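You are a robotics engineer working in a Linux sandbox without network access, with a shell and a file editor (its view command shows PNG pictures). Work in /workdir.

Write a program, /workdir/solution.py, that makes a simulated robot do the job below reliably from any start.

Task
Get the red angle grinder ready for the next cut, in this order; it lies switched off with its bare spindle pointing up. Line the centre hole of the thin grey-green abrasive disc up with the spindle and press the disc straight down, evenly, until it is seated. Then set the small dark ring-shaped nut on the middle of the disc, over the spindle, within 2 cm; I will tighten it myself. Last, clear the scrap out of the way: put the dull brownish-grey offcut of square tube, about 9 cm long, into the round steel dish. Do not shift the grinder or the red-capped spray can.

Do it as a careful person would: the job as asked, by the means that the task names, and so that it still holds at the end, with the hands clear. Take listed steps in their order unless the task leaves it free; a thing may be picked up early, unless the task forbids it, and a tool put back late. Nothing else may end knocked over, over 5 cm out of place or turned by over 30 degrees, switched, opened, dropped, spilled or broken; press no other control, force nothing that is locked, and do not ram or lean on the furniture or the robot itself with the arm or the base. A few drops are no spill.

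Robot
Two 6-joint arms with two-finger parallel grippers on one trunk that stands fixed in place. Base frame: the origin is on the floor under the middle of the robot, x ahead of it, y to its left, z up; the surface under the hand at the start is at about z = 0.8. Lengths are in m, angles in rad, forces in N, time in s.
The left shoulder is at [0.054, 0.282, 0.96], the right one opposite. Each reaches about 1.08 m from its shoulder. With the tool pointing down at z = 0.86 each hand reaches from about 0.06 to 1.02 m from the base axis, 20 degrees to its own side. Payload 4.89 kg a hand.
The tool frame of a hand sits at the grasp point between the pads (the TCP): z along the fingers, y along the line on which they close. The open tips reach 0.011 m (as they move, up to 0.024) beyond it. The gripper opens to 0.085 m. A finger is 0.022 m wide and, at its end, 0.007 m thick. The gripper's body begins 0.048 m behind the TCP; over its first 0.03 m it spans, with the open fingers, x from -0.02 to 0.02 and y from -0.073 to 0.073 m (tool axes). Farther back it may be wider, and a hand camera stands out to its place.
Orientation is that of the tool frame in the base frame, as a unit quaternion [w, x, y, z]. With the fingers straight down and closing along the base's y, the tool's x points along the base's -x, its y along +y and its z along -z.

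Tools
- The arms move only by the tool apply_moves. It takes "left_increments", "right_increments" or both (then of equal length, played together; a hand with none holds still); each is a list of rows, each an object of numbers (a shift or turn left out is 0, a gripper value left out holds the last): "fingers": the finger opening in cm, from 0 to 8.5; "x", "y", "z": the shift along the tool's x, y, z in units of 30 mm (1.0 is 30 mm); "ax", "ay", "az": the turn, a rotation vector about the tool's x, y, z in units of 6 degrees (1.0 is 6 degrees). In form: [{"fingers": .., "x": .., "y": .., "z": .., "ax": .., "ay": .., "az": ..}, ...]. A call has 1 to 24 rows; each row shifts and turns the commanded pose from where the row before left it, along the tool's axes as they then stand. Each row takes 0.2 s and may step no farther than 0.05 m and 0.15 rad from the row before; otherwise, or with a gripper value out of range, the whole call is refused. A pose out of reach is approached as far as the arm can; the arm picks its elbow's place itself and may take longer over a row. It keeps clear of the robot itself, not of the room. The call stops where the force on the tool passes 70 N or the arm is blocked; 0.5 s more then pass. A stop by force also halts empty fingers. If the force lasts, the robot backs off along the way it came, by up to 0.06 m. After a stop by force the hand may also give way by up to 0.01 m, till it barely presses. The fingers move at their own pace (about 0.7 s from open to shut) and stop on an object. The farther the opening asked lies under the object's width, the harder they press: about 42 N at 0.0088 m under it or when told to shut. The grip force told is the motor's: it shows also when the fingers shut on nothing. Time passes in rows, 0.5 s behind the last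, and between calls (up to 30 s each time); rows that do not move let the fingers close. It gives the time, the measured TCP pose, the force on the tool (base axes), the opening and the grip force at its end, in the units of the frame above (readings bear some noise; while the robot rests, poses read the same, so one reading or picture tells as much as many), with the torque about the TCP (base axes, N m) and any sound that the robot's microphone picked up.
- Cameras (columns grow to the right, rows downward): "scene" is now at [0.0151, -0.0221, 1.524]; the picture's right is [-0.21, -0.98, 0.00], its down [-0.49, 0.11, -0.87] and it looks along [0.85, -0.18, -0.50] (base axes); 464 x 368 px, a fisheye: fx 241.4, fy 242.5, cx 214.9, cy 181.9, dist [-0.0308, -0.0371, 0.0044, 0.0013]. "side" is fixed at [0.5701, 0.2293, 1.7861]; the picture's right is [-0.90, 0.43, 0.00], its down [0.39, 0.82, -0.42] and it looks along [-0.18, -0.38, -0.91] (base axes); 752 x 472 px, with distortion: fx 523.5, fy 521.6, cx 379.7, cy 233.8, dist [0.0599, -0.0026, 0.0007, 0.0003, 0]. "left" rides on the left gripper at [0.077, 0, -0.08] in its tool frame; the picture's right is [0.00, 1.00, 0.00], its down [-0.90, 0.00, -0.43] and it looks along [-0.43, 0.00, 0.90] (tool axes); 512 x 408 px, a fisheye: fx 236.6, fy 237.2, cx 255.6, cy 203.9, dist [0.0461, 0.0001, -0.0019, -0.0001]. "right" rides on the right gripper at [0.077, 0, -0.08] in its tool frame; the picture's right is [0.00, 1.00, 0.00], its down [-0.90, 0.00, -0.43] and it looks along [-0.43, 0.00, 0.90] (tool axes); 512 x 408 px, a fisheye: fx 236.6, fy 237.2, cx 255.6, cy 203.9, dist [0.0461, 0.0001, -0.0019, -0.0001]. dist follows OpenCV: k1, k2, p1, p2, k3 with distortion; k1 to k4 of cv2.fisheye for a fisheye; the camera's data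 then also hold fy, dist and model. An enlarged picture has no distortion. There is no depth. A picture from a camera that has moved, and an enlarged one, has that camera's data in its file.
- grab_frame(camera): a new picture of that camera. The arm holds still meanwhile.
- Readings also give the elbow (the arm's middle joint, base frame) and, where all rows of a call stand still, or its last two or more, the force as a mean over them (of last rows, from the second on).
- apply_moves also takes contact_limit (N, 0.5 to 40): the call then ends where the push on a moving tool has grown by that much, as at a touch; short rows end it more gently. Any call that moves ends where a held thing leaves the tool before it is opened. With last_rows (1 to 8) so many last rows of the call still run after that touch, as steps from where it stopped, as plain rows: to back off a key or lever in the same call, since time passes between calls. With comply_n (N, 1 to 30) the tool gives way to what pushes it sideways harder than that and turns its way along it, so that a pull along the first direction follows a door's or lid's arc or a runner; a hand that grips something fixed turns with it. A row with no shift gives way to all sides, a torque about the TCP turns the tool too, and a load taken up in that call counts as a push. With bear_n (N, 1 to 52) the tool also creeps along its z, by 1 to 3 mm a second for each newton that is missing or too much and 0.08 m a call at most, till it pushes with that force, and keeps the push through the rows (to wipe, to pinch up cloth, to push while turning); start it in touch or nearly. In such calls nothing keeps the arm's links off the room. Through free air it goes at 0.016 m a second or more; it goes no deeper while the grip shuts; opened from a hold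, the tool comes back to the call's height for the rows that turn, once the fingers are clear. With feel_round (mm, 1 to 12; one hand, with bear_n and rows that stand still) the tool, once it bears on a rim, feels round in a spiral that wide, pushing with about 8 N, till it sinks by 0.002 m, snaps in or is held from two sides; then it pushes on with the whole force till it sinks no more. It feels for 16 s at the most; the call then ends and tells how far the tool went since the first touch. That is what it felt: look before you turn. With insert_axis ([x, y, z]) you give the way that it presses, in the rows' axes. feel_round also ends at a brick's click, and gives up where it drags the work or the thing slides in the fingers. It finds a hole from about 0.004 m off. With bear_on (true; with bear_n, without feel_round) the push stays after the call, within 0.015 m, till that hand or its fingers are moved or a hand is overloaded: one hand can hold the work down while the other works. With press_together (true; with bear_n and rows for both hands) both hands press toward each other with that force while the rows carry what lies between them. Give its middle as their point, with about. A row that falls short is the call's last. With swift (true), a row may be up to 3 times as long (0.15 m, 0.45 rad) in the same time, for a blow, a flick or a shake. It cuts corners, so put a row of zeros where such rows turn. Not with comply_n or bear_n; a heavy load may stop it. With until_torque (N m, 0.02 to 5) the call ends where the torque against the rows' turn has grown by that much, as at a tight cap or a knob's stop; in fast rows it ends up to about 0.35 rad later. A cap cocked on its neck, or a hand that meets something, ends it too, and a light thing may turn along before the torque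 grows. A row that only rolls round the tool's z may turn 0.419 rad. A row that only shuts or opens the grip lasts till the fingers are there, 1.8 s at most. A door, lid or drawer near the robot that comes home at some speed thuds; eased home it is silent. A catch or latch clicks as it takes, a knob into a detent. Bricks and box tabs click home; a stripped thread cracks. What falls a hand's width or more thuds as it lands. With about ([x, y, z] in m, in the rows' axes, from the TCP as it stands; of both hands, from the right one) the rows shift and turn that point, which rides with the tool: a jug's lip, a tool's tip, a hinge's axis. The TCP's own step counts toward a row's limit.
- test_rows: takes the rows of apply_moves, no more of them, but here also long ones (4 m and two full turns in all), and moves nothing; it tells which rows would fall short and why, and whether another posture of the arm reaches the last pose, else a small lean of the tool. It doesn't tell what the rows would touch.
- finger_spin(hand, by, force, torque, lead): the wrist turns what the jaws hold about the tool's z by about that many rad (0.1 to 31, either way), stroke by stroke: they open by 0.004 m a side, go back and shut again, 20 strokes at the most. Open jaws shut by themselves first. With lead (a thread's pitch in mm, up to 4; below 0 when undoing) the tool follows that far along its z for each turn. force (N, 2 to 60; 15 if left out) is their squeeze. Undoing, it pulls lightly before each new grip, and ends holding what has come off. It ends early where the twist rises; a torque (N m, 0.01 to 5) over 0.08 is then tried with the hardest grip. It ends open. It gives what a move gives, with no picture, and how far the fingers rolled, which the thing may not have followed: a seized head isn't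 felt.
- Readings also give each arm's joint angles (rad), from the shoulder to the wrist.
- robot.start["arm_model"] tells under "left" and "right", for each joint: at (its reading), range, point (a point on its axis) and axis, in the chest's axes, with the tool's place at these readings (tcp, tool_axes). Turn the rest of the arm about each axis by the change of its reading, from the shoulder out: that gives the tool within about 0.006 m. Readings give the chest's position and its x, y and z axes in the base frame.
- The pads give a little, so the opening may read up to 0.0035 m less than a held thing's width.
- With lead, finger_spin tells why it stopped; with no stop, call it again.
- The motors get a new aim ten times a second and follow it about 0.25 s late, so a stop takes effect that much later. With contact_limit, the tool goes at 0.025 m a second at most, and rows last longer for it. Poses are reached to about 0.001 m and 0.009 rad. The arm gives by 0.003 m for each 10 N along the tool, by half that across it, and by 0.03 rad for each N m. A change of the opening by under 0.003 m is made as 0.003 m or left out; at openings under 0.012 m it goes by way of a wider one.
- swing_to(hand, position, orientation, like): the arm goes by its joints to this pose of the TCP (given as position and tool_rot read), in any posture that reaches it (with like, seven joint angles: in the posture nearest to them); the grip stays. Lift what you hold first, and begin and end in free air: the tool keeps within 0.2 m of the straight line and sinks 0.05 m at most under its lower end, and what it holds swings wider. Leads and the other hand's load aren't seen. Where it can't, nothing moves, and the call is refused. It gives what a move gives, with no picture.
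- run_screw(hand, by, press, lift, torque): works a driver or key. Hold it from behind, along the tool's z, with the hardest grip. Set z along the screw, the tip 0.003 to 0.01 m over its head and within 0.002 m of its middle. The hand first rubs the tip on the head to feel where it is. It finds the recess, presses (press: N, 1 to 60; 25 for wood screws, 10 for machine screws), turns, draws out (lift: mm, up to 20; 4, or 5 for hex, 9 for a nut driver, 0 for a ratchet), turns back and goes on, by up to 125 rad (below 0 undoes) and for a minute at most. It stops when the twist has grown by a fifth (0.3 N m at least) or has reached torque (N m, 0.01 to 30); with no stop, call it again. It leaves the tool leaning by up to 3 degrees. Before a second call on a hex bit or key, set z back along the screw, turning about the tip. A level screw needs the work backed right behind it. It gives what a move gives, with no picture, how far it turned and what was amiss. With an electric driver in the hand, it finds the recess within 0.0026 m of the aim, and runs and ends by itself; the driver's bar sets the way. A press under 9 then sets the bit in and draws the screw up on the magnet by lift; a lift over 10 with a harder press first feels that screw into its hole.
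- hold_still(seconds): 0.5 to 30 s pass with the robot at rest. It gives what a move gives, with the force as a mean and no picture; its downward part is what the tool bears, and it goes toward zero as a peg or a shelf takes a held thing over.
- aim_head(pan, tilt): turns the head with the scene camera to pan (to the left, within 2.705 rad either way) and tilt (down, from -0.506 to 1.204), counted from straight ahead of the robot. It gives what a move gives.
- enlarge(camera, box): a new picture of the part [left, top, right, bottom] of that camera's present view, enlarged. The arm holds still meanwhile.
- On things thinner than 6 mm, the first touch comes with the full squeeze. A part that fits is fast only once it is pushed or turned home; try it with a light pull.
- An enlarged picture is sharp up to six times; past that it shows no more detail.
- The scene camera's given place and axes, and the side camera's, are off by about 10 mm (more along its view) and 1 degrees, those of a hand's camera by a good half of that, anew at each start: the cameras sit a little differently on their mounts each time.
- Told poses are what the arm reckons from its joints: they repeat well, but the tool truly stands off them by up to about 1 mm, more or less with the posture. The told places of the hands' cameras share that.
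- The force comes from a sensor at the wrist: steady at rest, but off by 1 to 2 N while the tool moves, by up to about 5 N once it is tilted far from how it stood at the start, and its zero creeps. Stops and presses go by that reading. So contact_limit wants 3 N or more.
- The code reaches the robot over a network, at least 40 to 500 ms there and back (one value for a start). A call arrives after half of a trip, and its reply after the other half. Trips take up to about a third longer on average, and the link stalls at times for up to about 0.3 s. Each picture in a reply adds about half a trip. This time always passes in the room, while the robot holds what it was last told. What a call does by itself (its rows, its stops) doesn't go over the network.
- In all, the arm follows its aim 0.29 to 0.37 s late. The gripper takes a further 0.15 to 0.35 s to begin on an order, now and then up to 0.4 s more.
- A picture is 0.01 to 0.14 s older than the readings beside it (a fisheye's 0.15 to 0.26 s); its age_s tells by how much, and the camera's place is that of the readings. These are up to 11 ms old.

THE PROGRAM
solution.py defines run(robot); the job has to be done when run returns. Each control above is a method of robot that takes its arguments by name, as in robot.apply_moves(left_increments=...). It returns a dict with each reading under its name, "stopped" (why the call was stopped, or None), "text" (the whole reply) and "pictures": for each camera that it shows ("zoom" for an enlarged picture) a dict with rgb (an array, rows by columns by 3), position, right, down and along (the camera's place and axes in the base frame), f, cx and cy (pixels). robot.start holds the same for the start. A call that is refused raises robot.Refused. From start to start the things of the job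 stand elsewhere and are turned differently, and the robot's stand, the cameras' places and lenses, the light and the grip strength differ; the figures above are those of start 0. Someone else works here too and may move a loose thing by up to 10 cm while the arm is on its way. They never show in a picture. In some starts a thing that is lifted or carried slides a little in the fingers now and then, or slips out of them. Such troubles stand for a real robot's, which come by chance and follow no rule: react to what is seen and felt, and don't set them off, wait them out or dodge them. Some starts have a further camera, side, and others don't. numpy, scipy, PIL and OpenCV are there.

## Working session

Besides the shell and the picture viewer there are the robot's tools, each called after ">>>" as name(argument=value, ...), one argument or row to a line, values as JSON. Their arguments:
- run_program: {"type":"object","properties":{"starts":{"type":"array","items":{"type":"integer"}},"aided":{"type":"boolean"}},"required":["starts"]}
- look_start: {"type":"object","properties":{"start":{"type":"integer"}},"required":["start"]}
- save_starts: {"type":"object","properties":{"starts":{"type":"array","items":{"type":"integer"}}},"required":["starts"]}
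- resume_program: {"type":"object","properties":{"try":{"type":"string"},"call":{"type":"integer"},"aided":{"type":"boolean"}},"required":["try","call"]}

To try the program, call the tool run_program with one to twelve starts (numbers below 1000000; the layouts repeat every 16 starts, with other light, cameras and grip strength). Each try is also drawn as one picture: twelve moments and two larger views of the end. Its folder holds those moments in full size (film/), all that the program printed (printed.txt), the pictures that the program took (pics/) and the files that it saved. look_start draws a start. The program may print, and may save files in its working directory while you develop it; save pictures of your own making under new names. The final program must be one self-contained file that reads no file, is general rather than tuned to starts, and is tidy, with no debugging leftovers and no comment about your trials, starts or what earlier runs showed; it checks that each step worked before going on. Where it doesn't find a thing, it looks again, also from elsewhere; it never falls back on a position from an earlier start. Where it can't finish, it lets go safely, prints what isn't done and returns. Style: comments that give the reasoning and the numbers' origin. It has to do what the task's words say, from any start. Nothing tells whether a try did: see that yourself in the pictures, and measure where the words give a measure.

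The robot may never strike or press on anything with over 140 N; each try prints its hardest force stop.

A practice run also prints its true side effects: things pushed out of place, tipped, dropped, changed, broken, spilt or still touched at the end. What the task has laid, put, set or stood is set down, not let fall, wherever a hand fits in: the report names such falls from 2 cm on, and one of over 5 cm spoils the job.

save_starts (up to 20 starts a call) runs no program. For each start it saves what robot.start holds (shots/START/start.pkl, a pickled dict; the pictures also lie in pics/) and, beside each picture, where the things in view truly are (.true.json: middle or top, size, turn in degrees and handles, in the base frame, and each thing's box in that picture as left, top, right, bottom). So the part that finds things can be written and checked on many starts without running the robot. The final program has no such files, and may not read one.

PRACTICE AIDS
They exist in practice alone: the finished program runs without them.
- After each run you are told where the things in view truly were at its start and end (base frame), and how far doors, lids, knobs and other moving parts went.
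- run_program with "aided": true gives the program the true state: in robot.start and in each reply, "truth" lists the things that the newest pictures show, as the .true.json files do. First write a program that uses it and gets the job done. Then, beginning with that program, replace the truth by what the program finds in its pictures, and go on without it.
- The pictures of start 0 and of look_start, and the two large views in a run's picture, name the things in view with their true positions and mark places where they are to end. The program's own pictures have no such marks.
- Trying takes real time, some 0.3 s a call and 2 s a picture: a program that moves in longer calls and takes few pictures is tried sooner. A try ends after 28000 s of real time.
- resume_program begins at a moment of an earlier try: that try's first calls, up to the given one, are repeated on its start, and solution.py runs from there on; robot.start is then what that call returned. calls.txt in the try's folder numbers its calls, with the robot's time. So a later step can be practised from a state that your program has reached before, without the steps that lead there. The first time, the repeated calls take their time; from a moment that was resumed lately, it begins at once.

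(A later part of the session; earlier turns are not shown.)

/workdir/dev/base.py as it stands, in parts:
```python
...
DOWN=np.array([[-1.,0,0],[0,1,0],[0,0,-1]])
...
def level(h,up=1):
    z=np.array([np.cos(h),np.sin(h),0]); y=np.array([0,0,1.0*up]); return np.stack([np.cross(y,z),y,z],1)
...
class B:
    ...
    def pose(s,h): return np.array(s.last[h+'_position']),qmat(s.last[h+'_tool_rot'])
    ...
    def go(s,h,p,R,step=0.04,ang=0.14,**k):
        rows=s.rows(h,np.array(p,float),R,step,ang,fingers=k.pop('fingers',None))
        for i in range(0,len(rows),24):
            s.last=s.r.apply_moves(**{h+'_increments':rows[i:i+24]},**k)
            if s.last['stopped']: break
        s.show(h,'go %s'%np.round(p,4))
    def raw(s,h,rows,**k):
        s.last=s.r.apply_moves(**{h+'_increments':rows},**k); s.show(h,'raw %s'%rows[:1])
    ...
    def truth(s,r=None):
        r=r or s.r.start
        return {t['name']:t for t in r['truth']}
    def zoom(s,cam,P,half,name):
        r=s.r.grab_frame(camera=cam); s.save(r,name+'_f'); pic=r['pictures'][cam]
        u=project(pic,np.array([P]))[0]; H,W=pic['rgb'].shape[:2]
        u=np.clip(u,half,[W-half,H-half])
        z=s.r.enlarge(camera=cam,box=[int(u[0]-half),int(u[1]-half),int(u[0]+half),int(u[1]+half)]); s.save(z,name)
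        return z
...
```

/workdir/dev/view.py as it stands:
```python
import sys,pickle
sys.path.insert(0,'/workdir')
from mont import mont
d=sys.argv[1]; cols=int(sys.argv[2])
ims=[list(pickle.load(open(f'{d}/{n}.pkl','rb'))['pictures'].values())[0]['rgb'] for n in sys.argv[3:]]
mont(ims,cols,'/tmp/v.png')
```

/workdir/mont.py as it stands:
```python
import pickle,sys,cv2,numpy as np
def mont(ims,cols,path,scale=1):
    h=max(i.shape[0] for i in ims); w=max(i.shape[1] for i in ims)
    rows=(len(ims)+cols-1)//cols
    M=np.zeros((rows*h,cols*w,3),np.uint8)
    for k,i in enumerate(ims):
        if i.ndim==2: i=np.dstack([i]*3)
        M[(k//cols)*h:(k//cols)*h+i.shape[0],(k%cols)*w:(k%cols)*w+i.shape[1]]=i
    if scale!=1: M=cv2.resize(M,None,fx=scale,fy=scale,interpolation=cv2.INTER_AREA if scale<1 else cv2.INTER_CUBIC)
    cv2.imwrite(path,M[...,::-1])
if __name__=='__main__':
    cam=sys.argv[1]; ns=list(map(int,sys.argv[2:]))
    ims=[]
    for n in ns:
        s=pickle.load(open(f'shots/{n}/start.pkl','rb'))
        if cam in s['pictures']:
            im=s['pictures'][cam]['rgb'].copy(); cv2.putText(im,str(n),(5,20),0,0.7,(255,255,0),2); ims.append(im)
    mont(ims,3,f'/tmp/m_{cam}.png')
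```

View /tmp/v1.png

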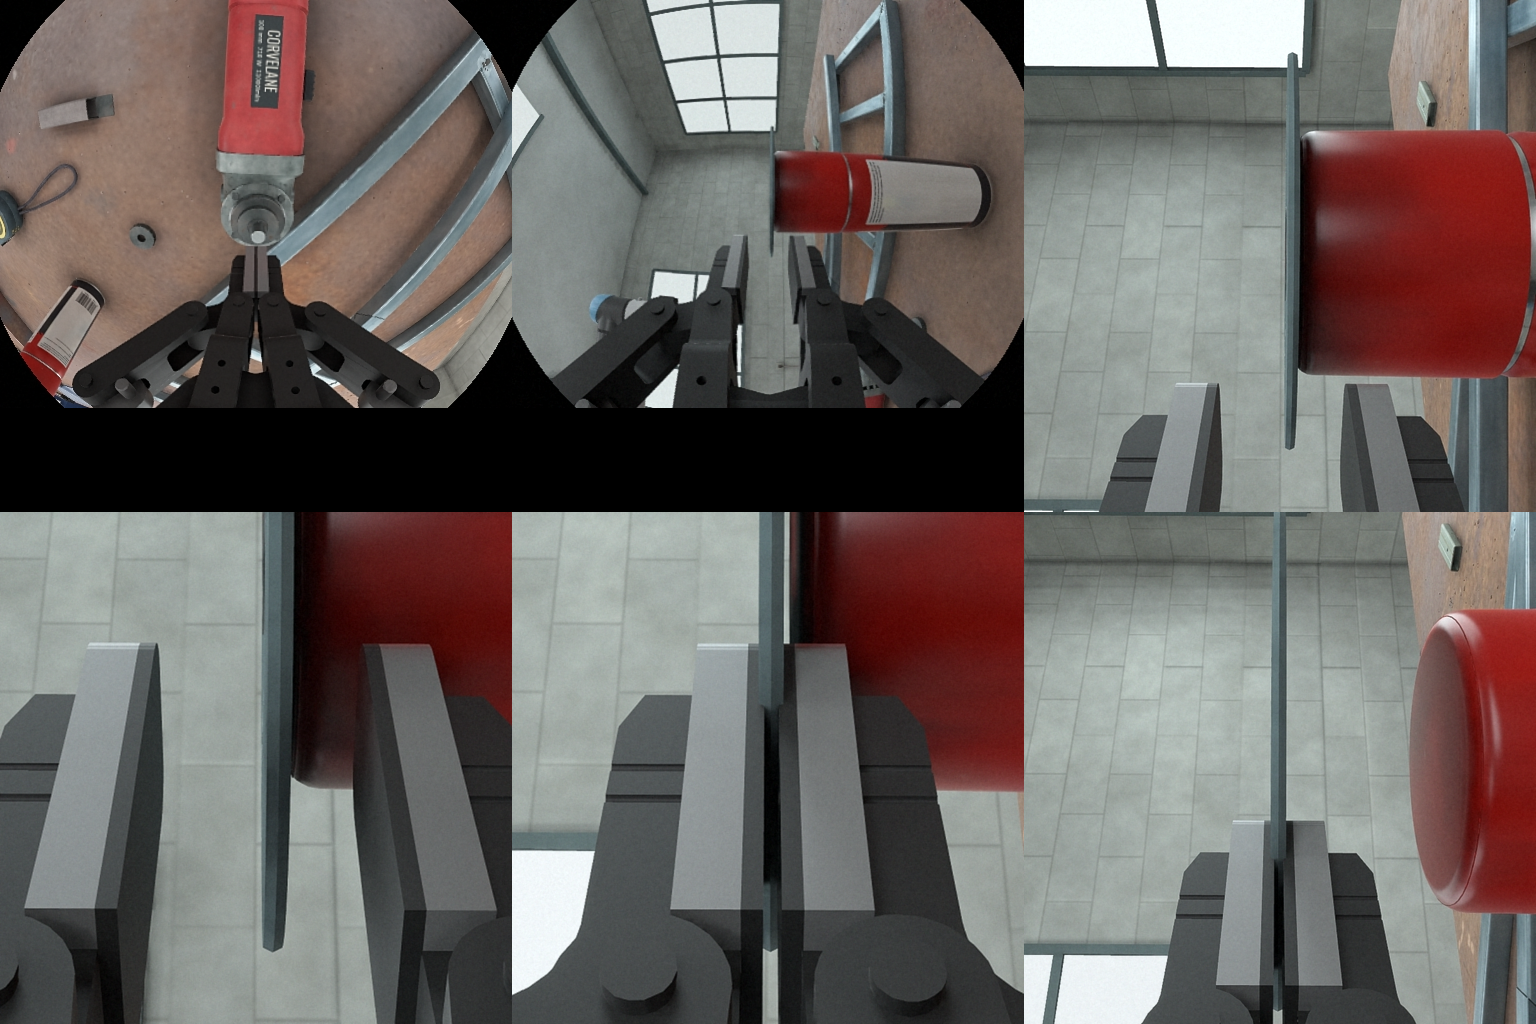

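View /tmp/v.png

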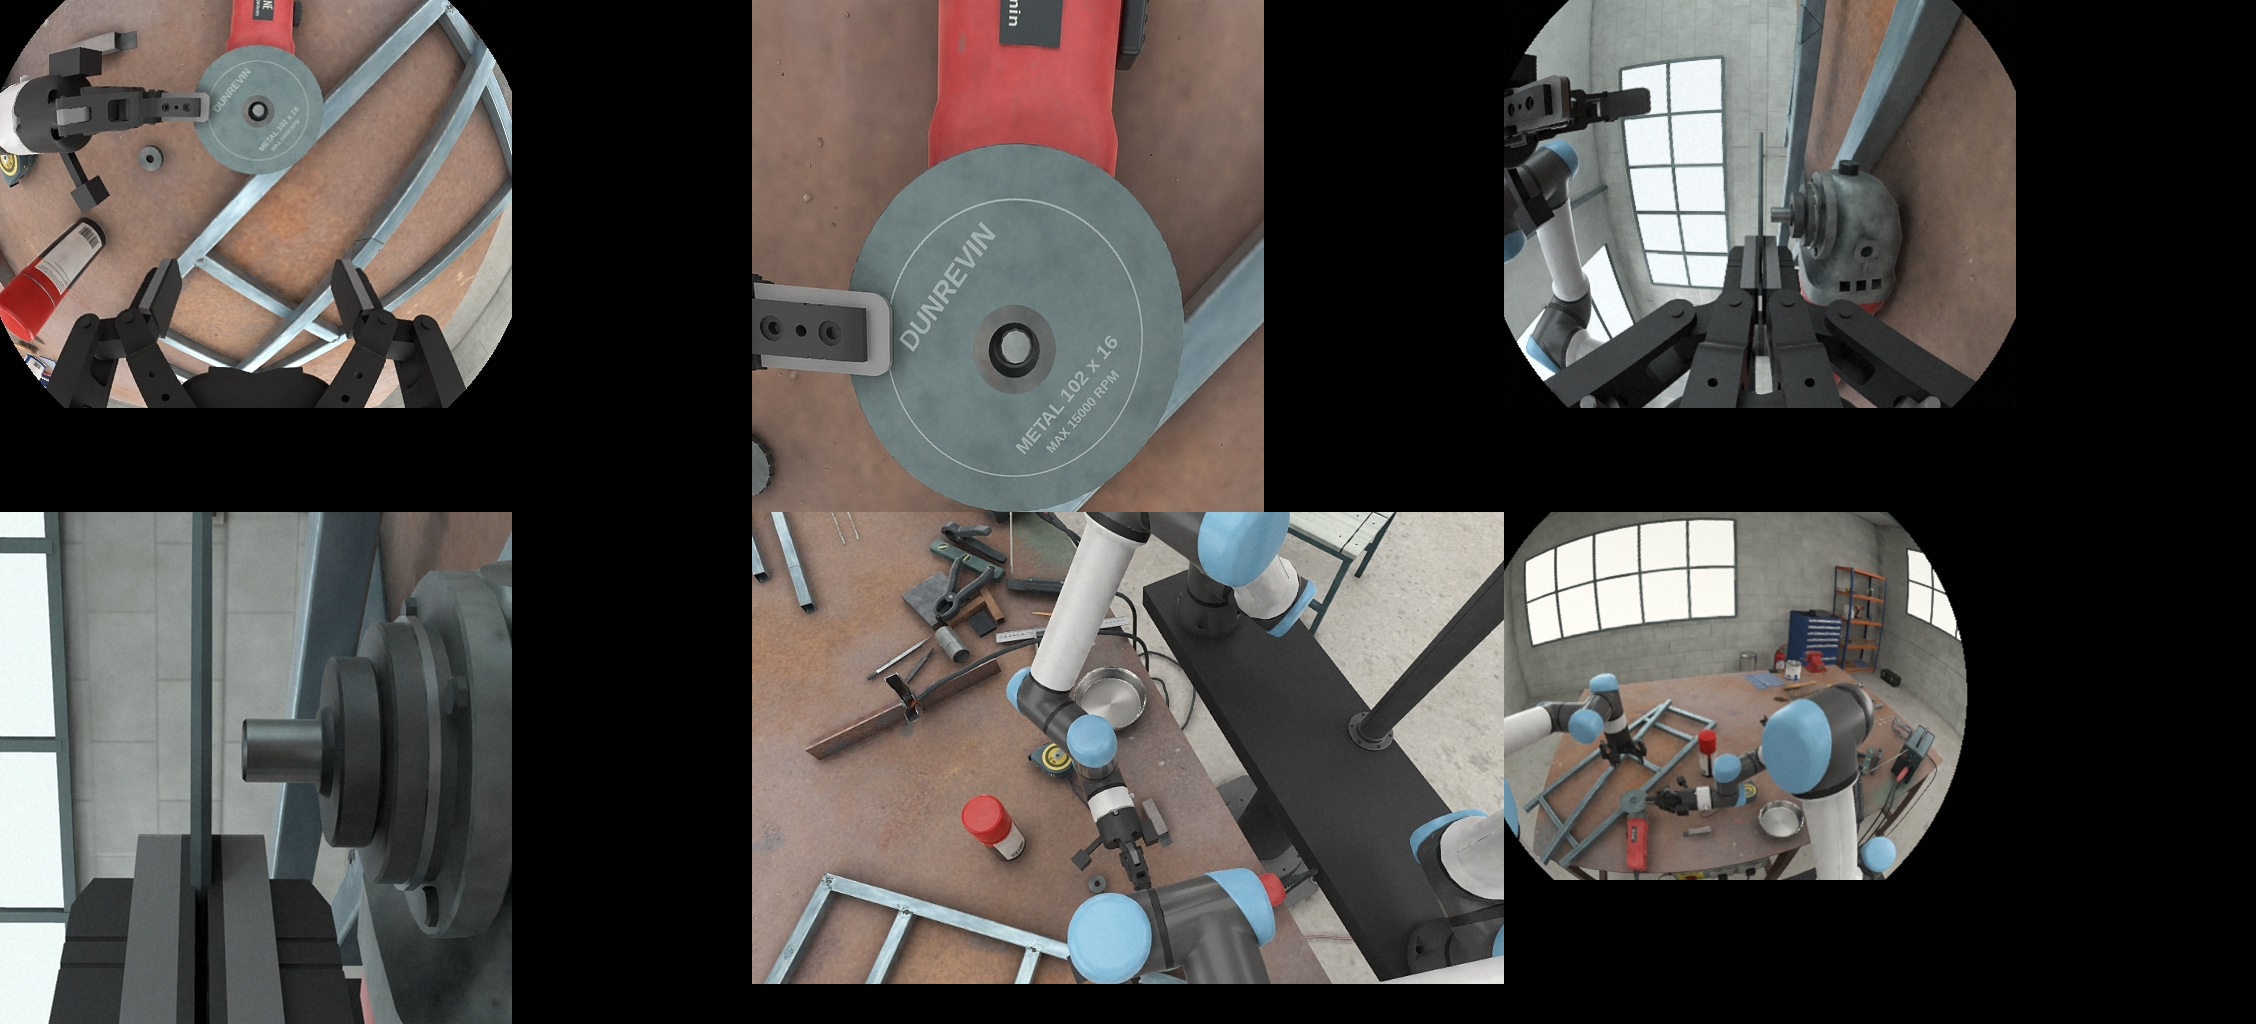

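```bash
cd /workdir/dev && cat > e3.py <<'E'
def tr(b,r,names=('spare abrasive disc','angle grinder','grinder spindle','knurled flange nut')):
    T=b.truth(r)
    for n in names:
        if n in T: print('   TRUE',{k:v for k,v in T[n].items() if k in('name','centre','tilt','yaw','foot_top_z','axis')})
def run(robot):
    b=B(robot); sp=np.array([0.492,0.175,0.875])
    b.last=robot.hold_still(seconds=0.5)
    p,R=b.pose('right')
    b.go('right',p-[0,0,0.024],R,step=0.002,contact_limit=3)
    z=b.zoom('right',sp+[0,0,0.0],50,'down_s'); tr(b,z)
    b.zoom('left',sp,40,'down')
    b.raw('right',[{'fingers':1.2}])
    z=b.zoom('right',sp+[0,0,0.0],50,'open_s'); tr(b,z)
    b.raw('right',[{'z':-0.3}]*4)
    z=b.zoom('right',sp+[0,0,0.0],40,'back_s'); tr(b,z)
    b.zoom('left',sp,40,'back')
    b.raw('right',[{'z':-0.3}]*3)
    b.go('left',sp+[0,0,0.06],DOWN,fingers=2.0)
    b.go('left',sp+[0,0,0.06],DOWN,fingers=2.0)
    b.go('left',sp+[0,0,0.015],DOWN,step=0.003,contact_limit=3)
    z=b.zoom('right',sp+[0,0,0.0],40,'touch_s'); tr(b,z)
    for f in (10,20,32):
        b.raw('left',[{}]*6,bear_n=f)
        z=b.zoom('right',sp+[0,0,0.0],40,'press%d_s'%f); tr(b,z)
    b.go('left',sp+[0,0,0.06],DOWN)
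    z=b.zoom('right',sp+[0,0,0.0],40,'after_s'); tr(b,z)
    b.zoom('left',sp,50,'after')
E
cat base.py e3.py > ../solution.py; tail -3 ../runs/003_start0/calls.txt
```

```text
47 52.0 s enlarge
48 52.1 s grab_frame
49 52.3 s grab_frame
```

>>> resume_program(
  try="003_start0",
  call=49,
  aided=true,
)

```text
start 0: the program ran to its end; ended at 77 s after 34 calls; force stops 0; side effects: none; picture: runs/004_start0/film.png
truly, at the start (base frame, m): grinder spindle middle [0.492, 0.175, 0.875], turned to -0.0 degrees (shut 0.0, open 360.0); knurled flange nut middle [0.55, 0.04, 0.804], turned 90.0 degrees; spare abrasive disc middle [0.67, -0.1, 1.0], turned 90.0 degrees; dull tube offcut middle [0.4, -0.014, 0.81], turned 90.0 degrees; steel parts dish middle [0.371, -0.288, 0.821], turned -87.0 degrees; lid middle [0.67, -0.1, 0.973], turned 90.0 degrees; marked wedge middle [0.665, 0.319, 0.838], turned 152.0 degrees; spindle lock button middle [0.524, 0.173, 0.842], slid to -0.0 (shut 0.0, open 0.004); welded chair frame middle [0.726, 0.276, 0.813], turned 138.0 degrees; tape measure middle [0.521, -0.218, 0.818], turned 113.0 degrees; spray can middle [0.67, -0.1, 0.889], turned 90.0 degrees; tape hook middle [0.568, -0.244, 0.818], slid to -0.0 (shut 0.0, open 1.0); grinder switch middle [0.394, 0.213, 0.83], slid to 0.0 (shut 0.0, open 0.013); angle grinder middle [0.371, 0.181, 0.834], turned -3.0 degrees; earth clamp middle [0.727, -0.385, 0.909], turned 96.0 degrees; earth clamp lever middle [0.733, -0.433, 0.926], turned to -0.3 degrees (shut -4.0, open 36.0)
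truly, at the end (base frame, m): grinder spindle middle [0.492, 0.173, 0.875], turned to 0.4 degrees (shut 0.0, open 360.0); knurled flange nut middle [0.55, 0.04, 0.804], turned 90.0 degrees; spare abrasive disc middle [0.492, 0.173, 0.877], turned 142.0 degrees; dull tube offcut middle [0.4, -0.014, 0.81], turned 90.0 degrees; steel parts dish middle [0.371, -0.288, 0.821], turned -87.0 degrees; spindle lock button middle [0.524, 0.172, 0.842], slid to -0.0 (shut 0.0, open 0.004); angle grinder middle [0.371, 0.178, 0.834], turned -2.0 degrees; grinder switch middle [0.393, 0.211, 0.832], slid to 0.0 (shut 0.0, open 0.013); wrist strap middle [0.494, -0.106, 0.803]; marked wedge middle [0.665, 0.319, 0.838], turned 152.0 degrees; spray can middle [0.67, -0.1, 0.889], turned 90.0 degrees; lid middle [0.67, -0.1, 0.973], turned 90.0 degrees; tape measure middle [0.521, -0.218, 0.818], turned 113.0 degrees; welded chair frame middle [0.726, 0.276, 0.813], turned 138.0 degrees; mains switch middle [0.272, 0.04, 0.655], turned to 90.0 degrees (shut 0.0, open 90.0); grinder plug middle [0.27, -0.07, 0.655], turned -90.0 degrees
truly, parts that move: grinder spindle turns from 0 (shut) to 360 (open) degrees: -0 at the start, -0.9 to 0.4 on the way, 0.4 at the end; spindle lock button slides from 0 (shut) to 4 (open) mm: -0 at the start, -0 to -0 on the way, -0 at the end; tape hook slides from 0 (shut) to 1000 (open) mm: -0 at the start, -0 to -0 on the way, -0 at the end; grinder switch slides from 0 (shut) to 13 (open) mm: 0 at the start, 0 to 0 on the way, 0 at the end; earth clamp lever turns from -4 (shut) to 36 (open) degrees: -0.3 at the start, -0.3 to -0.3 on the way, -0.3 at the end; mains switch turns from 0 (shut) to 90 (open) degrees: 90 at the start, 90 to 90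 on the way, 90 at the end
01] op 0.0201 0.6 q [0.243, 0.155, 0.0, 2.063, 2.218, 1.573, 0.243] None 70.5 []
   TRUE {'name': 'spare abrasive disc', 'centre': [0.492, 0.174, 0.877], 'yaw': 140.0, 'tilt': 0, 'foot_top_z': [0.875, 0.878]}
   TRUE {'name': 'angle grinder', 'centre': [0.371, 0.181, 0.834], 'yaw': -3.0, 'tilt': 0, 'foot_top_z': [0.8, 0.869]}
   TRUE {'name': 'grinder spindle', 'centre': [0.492, 0.174, 0.875], 'axis': [0.0, 0.01, 1.0]}
   TRUE {'name': 'knurled flange nut', 'centre': [0.55, 0.04, 0.804], 'yaw': 90.0, 'tilt': 0, 'foot_top_z': [0.8, 0.807]}
raw [{}] left [0.4925, 0.1748, 0.9016] [0.001, 0.0, 1.0, 0.001] F [-3.8, -1.2, 19.3] T [-0.04, 0.16, 0.01] op 0.0201 1.0 q [0.243, 0.157, 0.0, 2.063, 2.22, 1.573, 0.243] None 72.8 []
   TRUE {'name': 'spare abrasive disc', 'centre': [0.492, 0.174, 0.877], 'yaw': 141.0, 'tilt': 0, 'foot_top_z': [0.875, 0.878]}
   TRUE {'name': 'angle grinder', 'centre': [0.371, 0.18, 0.835], 'yaw': -3.0, 'tilt': 0, 'foot_top_z': [0.8, 0.87]}
   TRUE {'name': 'grinder spindle', 'centre': [0.492, 0.174, 0.874], 'axis': [0.0, 0.0, 1.0]}
   TRUE {'name': 'knurled flange nut', 'centre': [0.55, 0.04, 0.804], 'yaw': 90.0, 'tilt': 0, 'foot_top_z': [0.8, 0.807]}
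raw [{}] left [0.4941, 0.1747, 0.9006] [0.002, 0.0, 1.0, 0.001] F [-3.2, -0.6, 31.3] T [-0.03, 0.31, 0.01] op 0.0205 3.2 q [0.243, 0.161, 0.0, 2.059, 2.222, 1.573, 0.243] None 75.0 []
   TRUE {'name': 'spare abrasive disc', 'centre': [0.494, 0.175, 0.876], 'yaw': 141.0, 'tilt': 1, 'foot_top_z': [0.873, 0.879]}
   TRUE {'name': 'angle grinder', 'centre': [0.372, 0.179, 0.836], 'yaw': -2.0, 'tilt': 1, 'foot_top_z': [0.798, 0.874]}
   TRUE {'name': 'grinder spindle', 'centre': [0.494, 0.175, 0.874], 'axis': [0.02, 0.0, 1.0]}
   TRUE {'name': 'knurled flange nut', 'centre': [0.55, 0.04, 0.804], 'yaw': 90.0, 'tilt': 0, 'foot_top_z': [0.8, 0.807]}
go [0.492 0.175 0.935] left [0.4907, 0.1754, 0.9214] [-0.001, 0.0, 1.0, 0.001] F [-0.1, 0.8, -0.5] T [-0.1, -0.02, 0.0] op 0.0195 0.1 q [0.243, 0.122, 0.0, 2.04, 2.161, 1.573, 0.243] None 76.2 []
   TRUE {'name': 'spare abrasive disc', 'centre': [0.492, 0.173, 0.877], 'yaw': 142.0, 'tilt': 2, 'foot_top_z': [0.874, 0.88]}
   TRUE {'name': 'angle grinder', 'centre': [0.371, 0.178, 0.834], 'yaw': -2.0, 'tilt': 2, 'foot_top_z': [0.799, 0.87]}
   TRUE {'name': 'grinder spindle', 'centre': [0.492, 0.173, 0.875], 'axis': [0.0, -0.03, 1.0]}
   TRUE {'name': 'knurled flange nut', 'centre': [0.55, 0.04, 0.804], 'yaw': 90.0, 'tilt': 0, 'foot_top_z': [0.8, 0.807]}
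```

```bash
cd /workdir/dev; cat ../runs/004_start0/printed.txt | grep -v nut | head -40; python3 view.py ../runs/004_start0 4 down_s open_s back_s back touch_s press10_s press20_s press32_s after_s after down down_s_f
```

```text
go [0.4872 0.1142 0.8716] right [0.4868, 0.1143, 0.8781] [-0.705, 0.708, -0.029, 0.028] F [5.0, 2.8, 1.3] T [-0.12, 0.06, 0.74] op 0.0019 36.6 q [0.353, 0.649, 0.0, 1.871, 0.937, -0.435, 1.559] stopped in row 12 (right hand): the force on the tool changed by as much as was asked; the commanded pose now lies on the row's line, as far along as the tool got 56.5 ["stopped in row 12 (right hand): the force on the tool changed by as much as was asked; the commanded pose now lies on the row's line, as far along as the tool got"]
   TRUE {'name': 'spare abrasive disc', 'centre': [0.492, 0.175, 0.878], 'yaw': 140.0, 'tilt': 0, 'foot_top_z': [0.877, 0.88]}
   TRUE {'name': 'angle grinder', 'centre': [0.371, 0.181, 0.834], 'yaw': -3.0, 'tilt': 1, 'foot_top_z': [0.8, 0.869]}
   TRUE {'name': 'grinder spindle', 'centre': [0.492, 0.175, 0.875], 'axis': [0.0, 0.01, 1.0]}
raw [{'fingers': 1.2}] right [0.4868, 0.1143, 0.8781] [-0.705, 0.708, -0.028, 0.028] F [5.1, 2.9, 0.8] T [-0.1, 0.04, 0.69] op 0.0121 0.0 q [0.354, 0.649, 0.0, 1.873, 0.937, -0.435, 1.56] None 58.4 []
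   TRUE {'name': 'spare abrasive disc', 'centre': [0.492, 0.176, 0.877], 'yaw': 140.0, 'tilt': 1, 'foot_top_z': [0.874, 0.879]}
   TRUE {'name': 'angle grinder', 'centre': [0.371, 0.181, 0.834], 'yaw': -3.0, 'tilt': 1, 'foot_top_z': [0.799, 0.87]}
   TRUE {'name': 'grinder spindle', 'centre': [0.492, 0.175, 0.875], 'axis': [0.0, 0.02, 1.0]}
raw [{'z': -0.3}] right [0.4838, 0.079, 0.8782] [-0.705, 0.708, -0.029, 0.029] F [5.1, 3.2, 0.6] T [-0.07, 0.04, 0.68] op 0.0121 0.1 q [0.284, 0.618, 0.0, 1.941, 0.972, -0.365, 1.557] None 60.2 []
   TRUE {'name': 'spare abrasive disc', 'centre': [0.492, 0.176, 0.877], 'yaw': 140.0, 'tilt': 1, 'foot_top_z': [0.874, 0.879]}
   TRUE {'name': 'angle grinder', 'centre': [0.371, 0.181, 0.834], 'yaw': -3.0, 'tilt': 1, 'foot_top_z': [0.799, 0.87]}
   TRUE {'name': 'grinder spindle', 'centre': [0.492, 0.175, 0.875], 'axis': [0.0, 0.02, 1.0]}
raw [{'z': -0.3}] right [0.4822, 0.0519, 0.878] [-0.705, 0.708, -0.029, 0.029] F [5.0, 3.6, 0.4] T [-0.03, 0.03, 0.64] op 0.0121 0.1 q [0.227, 0.595, 0.0, 1.988, 0.995, -0.307, 1.555] None 62.1 []
go [0.492 0.175 0.935] left [0.4917, 0.1746, 0.9353] [0.0, 0.0, 1.0, -0.001] F [-0.3, 0.4, 0.4] T [-0.05, -0.03, 0.0] op 0.0195 0.1 q [0.243, 0.105, 0.0, 2.018, 2.124, 1.569, 0.243] None 64.0 []
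go [0.492 0.175 0.935] left [0.4922, 0.1757, 0.9351] [0.0, 0.0, 1.0, -0.001] F [-0.5, 0.0, 0.2] T [0.0, -0.06, -0.01] op 0.0195 0.1 q [0.241, 0.103, 0.0, 2.019, 2.124, 1.569, 0.239] None 65.0 []
go [0.492 0.175 0.89 ] left [0.4921, 0.1756, 0.9023] [0.0, 0.0, 1.0, 0.003] F [-0.4, -0.2, 1.5] T [0.0, 0.06, 0.01] op 0.0195 0.4 q [0.244, 0.154, 0.0, 2.061, 2.215, 1.576, 0.244] stopped in row 14 (left hand): the force on the tool changed by as much as was asked; the commanded pose now lies on the row's line, as far along as the tool got 68.3 ['heard: snap', "stopped in row 14 (left hand): the force on the tool changed by as much as was asked; the commanded pose now lies on the row's line, as far along as the tool got"]
   TRUE {'name': 'spare abrasive disc', 'centre': [0.492, 0.175, 0.877], 'yaw': 140.0, 'tilt': 1, 'foot_top_z': [0.874, 0.879]}
   TRUE {'name': 'angle grinder', 'centre': [0.371, 0.181, 0.834], 'yaw': -3.0, 'tilt': 1, 'foot_top_z': [0.799, 0.87]}
   TRUE {'name': 'grinder spindle', 'centre': [0.492, 0.175, 0.875], 'axis': [0.0, 0.02, 1.0]}
raw [{}] left [0.4922, 0.1747, 0.9019] [0.001, 0.0, 1.0, 0.0] F [-2.8, -1.6, 9.8] T [-0.07, 0.08, 0.01] op 0.0201 0.6 q [0.243, 0.155, 0.0, 2.063, 2.218, 1.573, 0.243] None 70.5 []
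   TRUE {'name': 'spare abrasive disc', 'centre': [0.492, 0.174, 0.877], 'yaw': 140.0, 'tilt': 0, 'foot_top_z': [0.875, 0.878]}
   TRUE {'name': 'angle grinder', 'centre': [0.371, 0.181, 0.834], 'yaw': -3.0, 'tilt': 0, 'foot_top_z': [0.8, 0.869]}
   TRUE {'name': 'grinder spindle', 'centre': [0.492, 0.174, 0.875], 'axis': [0.0, 0.01, 1.0]}
raw [{}] left [0.4925, 0.1748, 0.9016] [0.001, 0.0, 1.0, 0.001] F [-3.8, -1.2, 19.3] T [-0.04, 0.16, 0.01] op 0.0201 1.0 q [0.243, 0.157, 0.0, 2.063, 2.22, 1.573, 0.243] None 72.8 []
   TRUE {'name': 'spare abrasive disc', 'centre': [0.492, 0.174, 0.877], 'yaw': 141.0, 'tilt': 0, 'foot_top_z': [0.875, 0.878]}
   TRUE {'name': 'angle grinder', 'centre': [0.371, 0.18, 0.835], 'yaw': -3.0, 'tilt': 0, 'foot_top_z': [0.8, 0.87]}
   TRUE {'name': 'grinder spindle', 'centre': [0.492, 0.174, 0.874], 'axis': [0.0, 0.0, 1.0]}
raw [{}] left [0.4941, 0.1747, 0.9006] [0.002, 0.0, 1.0, 0.001] F [-3.2, -0.6, 31.3] T [-0.03, 0.31, 0.01] op 0.0205 3.2 q [0.243, 0.161, 0.0, 2.059, 2.222, 1.573, 0.243] None 75.0 []
   TRUE {'name': 'spare abrasive disc', 'centre': [0.494, 0.175, 0.876], 'yaw': 141.0, 'tilt': 1, 'foot_top_z': [0.873, 0.879]}
   TRUE {'name': 'angle grinder', 'centre': [0.372, 0.179, 0.836], 'yaw': -2.0, 'tilt': 1, 'foot_top_z': [0.798, 0.874]}
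   TRUE {'name': 'grinder spindle', 'centre': [0.494, 0.175, 0.874], 'axis': [0.02, 0.0, 1.0]}
go [0.492 0.175 0.935] left [0.4907, 0.1754, 0.9214] [-0.001, 0.0, 1.0, 0.001] F [-0.1, 0.8, -0.5] T [-0.1, -0.02, 0.0] op 0.0195 0.1 q [0.243, 0.122, 0.0, 2.04, 2.161, 1.573, 0.243] None 76.2 []
   TRUE {'name': 'spare abrasive disc', 'centre': [0.492, 0.173, 0.877], 'yaw': 142.0, 'tilt': 2, 'foot_top_z': [0.874, 0.88]}
   TRUE {'name': 'angle grinder', 'centre': [0.371, 0.178, 0.834], 'yaw': -2.0, 'tilt': 2, 'foot_top_z': [0.799, 0.87]}
   TRUE {'name': 'grinder spindle', 'centre': [0.492, 0.173, 0.875], 'axis': [0.0, -0.03, 1.0]}
```

View /tmp/v.png

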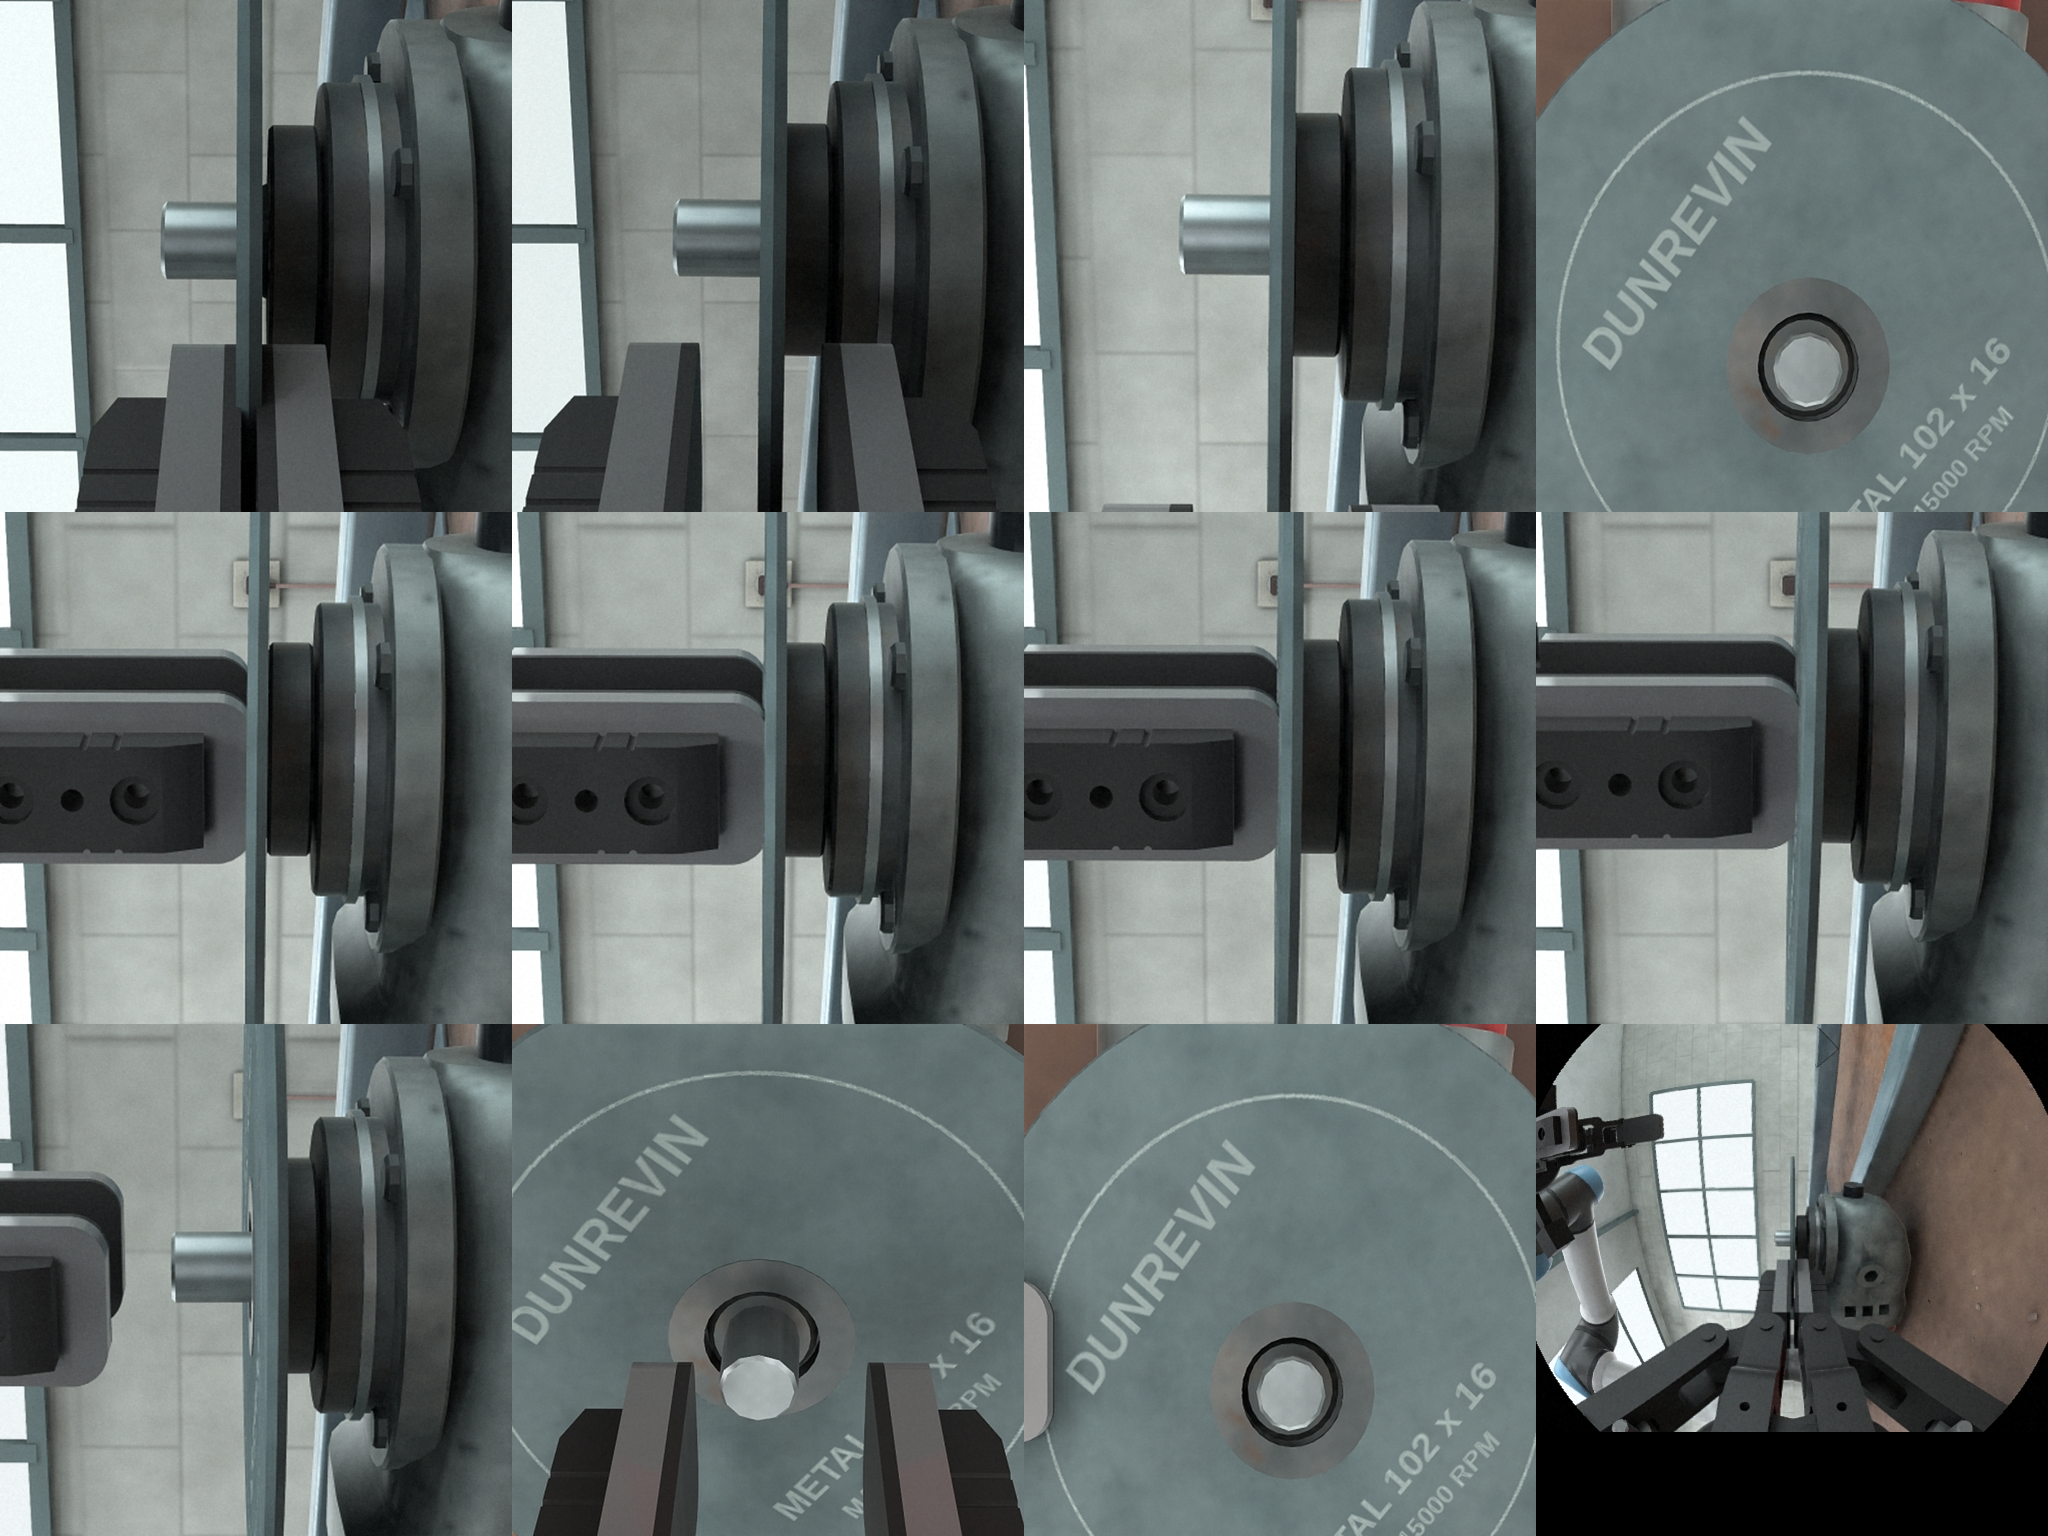

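```bash
cd /workdir/dev && cat > e4.py <<'E'
def tr(b,r,names=('spare abrasive disc','grinder spindle','knurled flange nut')):
    T=b.truth(r)
    for n in names:
        if n in T: print('   TRUE',{k:v for k,v in T[n].items() if k in('name','centre','tilt','yaw','foot_top_z','axis')})
def run(robot):
    b=B(robot); sp=np.array([0.492,0.174,0.875]); n=np.array([0.55,0.04,0.804])
    b.last=robot.hold_still(seconds=0.5)
    b.raw('left',[{'z':-0.5}]*4)
    b.go('left',sp+[0,0,0.1],DOWN)
    pr,Rr=b.pose('right')
    b.go('right',pr+[-0.05,-0.17,0.12],level(np.radians(60),-1))
    b.go('left',n+[0,0,0.15],DOWN,fingers=4.6)
    b.go('left',n+[0,0,0.04],DOWN,fingers=4.6)
    b.go('left',[n[0],n[1],0.8243],DOWN,step=0.004)
    b.zoom('left',n,45,'n0')
    b.raw('left',[{'fingers':2.6}])
    z=b.zoom('left',n,45,'n1');tr(b,z)
    b.go('left',[n[0],n[1],0.93],DOWN,step=0.02)
    b.go('left',[sp[0],sp[1],0.93],DOWN,step=0.02)
    b.go('right',pr+[0,0,0.02],Rr)
    b.go('right',pr+[0,0,0.008],Rr)
    b.go('left',[sp[0],sp[1],0.917],DOWN,step=0.004)
    z=b.zoom('left',sp+[0,0,0.02],45,'n2');tr(b,z)
    b.zoom('right',sp+[0,0,0.015],40,'n2s')
    b.go('left',[sp[0],sp[1],0.899],DOWN,step=0.001,contact_limit=3)
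    z=b.zoom('left',sp+[0,0,0.02],45,'n3');tr(b,z)
    b.zoom('right',sp+[0,0,0.015],40,'n3s')
    b.raw('left',[{}]*3,bear_n=6,feel_round=3)
    z=b.zoom('left',sp+[0,0,0.02],45,'n4');tr(b,z)
    b.zoom('right',sp+[0,0,0.015],40,'n4s')
    b.raw('left',[{'fingers':4.4}])
    b.raw('left',[{'z':-0.3}]*4)
    z=b.zoom('left',sp+[0,0,0.0],45,'n5');tr(b,z)
    b.zoom('right',sp+[0,0,0.015],40,'n5s')
E
cat base.py e4.py > ../solution.py; cat ../runs/004_start0/calls.txt | tail -18
```

```text
66 65.0 s apply_moves
67 68.3 s apply_moves
68 68.4 s grab_frame
69 68.6 s enlarge
70 70.5 s apply_moves
71 70.7 s grab_frame
72 70.8 s enlarge
73 72.8 s apply_moves
74 72.9 s grab_frame
75 73.0 s enlarge
76 75.0 s apply_moves
77 75.1 s grab_frame
78 75.2 s enlarge
79 76.2 s apply_moves
80 76.3 s grab_frame
81 76.4 s enlarge
82 76.6 s grab_frame
83 76.7 s enlarge
```

>>> resume_program(
  try="004_start0",
  call=72,
  aided=true,
)

```text
start 0: the program ran to its end; ended at 119 s after 37 calls; force stops 0; side effects: none; picture: runs/005_start0/film.png
truly, at the start (base frame, m): grinder spindle middle [0.492, 0.175, 0.875], turned to -0.0 degrees (shut 0.0, open 360.0); knurled flange nut middle [0.55, 0.04, 0.804], turned 90.0 degrees; spare abrasive disc middle [0.67, -0.1, 1.0], turned 90.0 degrees; dull tube offcut middle [0.4, -0.014, 0.81], turned 90.0 degrees; steel parts dish middle [0.371, -0.288, 0.821], turned -87.0 degrees; lid middle [0.67, -0.1, 0.973], turned 90.0 degrees; marked wedge middle [0.665, 0.319, 0.838], turned 152.0 degrees; spindle lock button middle [0.524, 0.173, 0.842], slid to -0.0 (shut 0.0, open 0.004); welded chair frame middle [0.726, 0.276, 0.813], turned 138.0 degrees; tape measure middle [0.521, -0.218, 0.818], turned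 113.0 degrees; spray can middle [0.67, -0.1, 0.889], turned 90.0 degrees; tape hook middle [0.568, -0.244, 0.818], slid to -0.0 (shut 0.0, open 1.0); grinder switch middle [0.394, 0.213, 0.83], slid to 0.0 (shut 0.0, open 0.013); angle grinder middle [0.371, 0.181, 0.834], turned -3.0 degrees; earth clamp middle [0.727, -0.385, 0.909], turned 96.0 degrees; earth clamp lever middle [0.733, -0.433, 0.926], turned to -0.3 degrees (shut -4.0, open 36.0)
truly, at the end (base frame, m): grinder spindle middle [0.492, 0.172, 0.875], turned to 76.1 degrees (shut 0.0, open 360.0); knurled flange nut middle [0.619, -0.001, 0.804], turned 77.0 degrees; spare abrasive disc middle [0.492, 0.172, 0.877], turned -143.0 degrees; dull tube offcut middle [0.4, -0.014, 0.81], turned 90.0 degrees; steel parts dish middle [0.371, -0.288, 0.821], turned -87.0 degrees; spindle lock button middle [0.524, 0.171, 0.842], slid to -0.0 (shut 0.0, open 0.004); angle grinder middle [0.371, 0.179, 0.834], turned -3.0 degrees; grinder switch middle [0.394, 0.212, 0.832], slid to 0.0 (shut 0.0, open 0.013); wrist strap middle [0.494, -0.106, 0.803]; spray can middle [0.67, -0.1, 0.889], turned 90.0 degrees; marked wedge middle [0.665, 0.319, 0.838], turned 152.0 degrees; lid middle [0.67, -0.1, 0.973], turned 90.0 degrees; tape measure middle [0.521, -0.218, 0.818], turned 113.0 degrees; welded chair frame middle [0.726, 0.276, 0.813], turned 138.0 degrees; mains switch middle [0.272, 0.04, 0.655], turned to 90.0 degrees (shut 0.0, open 90.0); grinder plug middle [0.27, -0.07, 0.655], turned -90.0 degrees
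truly, parts that move: grinder spindle turns from 0 (shut) to 360 (open) degrees: -0 at the start, -0.4 to 76.1 on the way, 76.1 at the end; spindle lock button slides from 0 (shut) to 4 (open) mm: -0 at the start, -0 to -0 on the way, -0 at the end; tape hook slides from 0 (shut) to 1000 (open) mm: -0 at the start, -0 to -0 on the way, -0 at the end; grinder switch slides from 0 (shut) to 13 (open) mm: 0 at the start, 0 to 0 on the way, 0 at the end; earth clamp lever turns from -4 (shut) to 36 (open) degrees: -0.3 at the start, -0.3 to -0.3 on the way, -0.3 at the end; mains switch turns from 0 (shut) to 90 (open) degrees: 90 at the start, 90 to 90 on the way, 90 at the end
entre': [0.492, 0.175, 0.877], 'yaw': 141.0, 'tilt': 1, 'foot_top_z': [0.874, 0.879]}
   TRUE {'name': 'grinder spindle', 'centre': [0.492, 0.175, 0.875], 'axis': [0.0, 0.02, 1.0]}
   TRUE {'name': 'knurled flange nut', 'centre': [0.619, -0.001, 0.804], 'yaw': 77.0, 'tilt': 0, 'foot_top_z': [0.8, 0.807]}
go [0.492 0.174 0.899] left [0.492, 0.1737, 0.9019] [0.0, 0.0, 1.0, 0.001] F [0.2, 0.6, 0.5] T [-0.1, 0.02, 0.01] op 0.0257 0.3 q [0.246, 0.157, 0.0, 2.059, 2.217, 1.573, 0.246] stopped in row 18 (left hand): the force on the tool changed by as much as was asked; the commanded pose now lies on the row's line, as far along as the tool got 96.6 ["stopped in row 18 (left hand): the force on the tool changed by as much as was asked; the commanded pose now lies on the row's line, as far along as the tool got"]
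   TRUE {'name': 'spare abrasive disc', 'centre': [0.492, 0.175, 0.877], 'yaw': 141.0, 'tilt': 1, 'foot_top_z': [0.875, 0.879]}
   TRUE {'name': 'grinder spindle', 'centre': [0.492, 0.175, 0.875], 'axis': [0.0, 0.01, 1.0]}
   TRUE {'name': 'knurled flange nut', 'centre': [0.619, -0.001, 0.804], 'yaw': 77.0, 'tilt': 0, 'foot_top_z': [0.8, 0.807]}
raw [{}] left [0.493, 0.1715, 0.9017] [0.003, 0.011, 1.0, 0.0] F [1.9, 1.8, 6.7] T [0.09, -0.06, -0.01] op 0.026 1.5 q [0.25, 0.157, 0.0, 2.061, 2.225, 1.573, 0.229] None 114.5 ['the left tool went since the first touch: [0.0005, -0.0022, 0.0001]']
   TRUE {'name': 'spare abrasive disc', 'centre': [0.492, 0.172, 0.877], 'yaw': -144.0, 'tilt': 1, 'foot_top_z': [0.874, 0.88]}
   TRUE {'name': 'grinder spindle', 'centre': [0.492, 0.172, 0.875], 'axis': [0.0, -0.03, 1.0]}
   TRUE {'name': 'knurled flange nut', 'centre': [0.619, -0.001, 0.804], 'yaw': 77.0, 'tilt': 0, 'foot_top_z': [0.8, 0.807]}
raw [{'fingers': 4.4}] left [0.4929, 0.1715, 0.9018] [0.003, 0.011, 1.0, 0.001] F [-0.3, 0.0, 0.3] T [0.0, -0.03, 0.0] op 0.0437 0.1 q [0.251, 0.157, 0.0, 2.061, 2.225, 1.574, 0.229] None 117.0 []
raw [{'z': -0.3}] left [0.4908, 0.1709, 0.9352] [0.003, 0.003, 1.0, 0.001] F [0.3, -0.1, 0.0] T [0.02, 0.04, 0.0] op 0.0437 0.0 q [0.253, 0.105, 0.0, 2.019, 2.131, 1.574, 0.25] None 118.5 []
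   TRUE {'name': 'spare abrasive disc', 'centre': [0.492, 0.172, 0.877], 'yaw': -143.0, 'tilt': 2, 'foot_top_z': [0.874, 0.88]}
   TRUE {'name': 'grinder spindle', 'centre': [0.492, 0.172, 0.875], 'axis': [0.0, -0.03, 1.0]}
   TRUE {'name': 'knurled flange nut', 'centre': [0.619, -0.001, 0.804], 'yaw': 77.0, 'tilt': 0, 'foot_top_z': [0.8, 0.807]}
```

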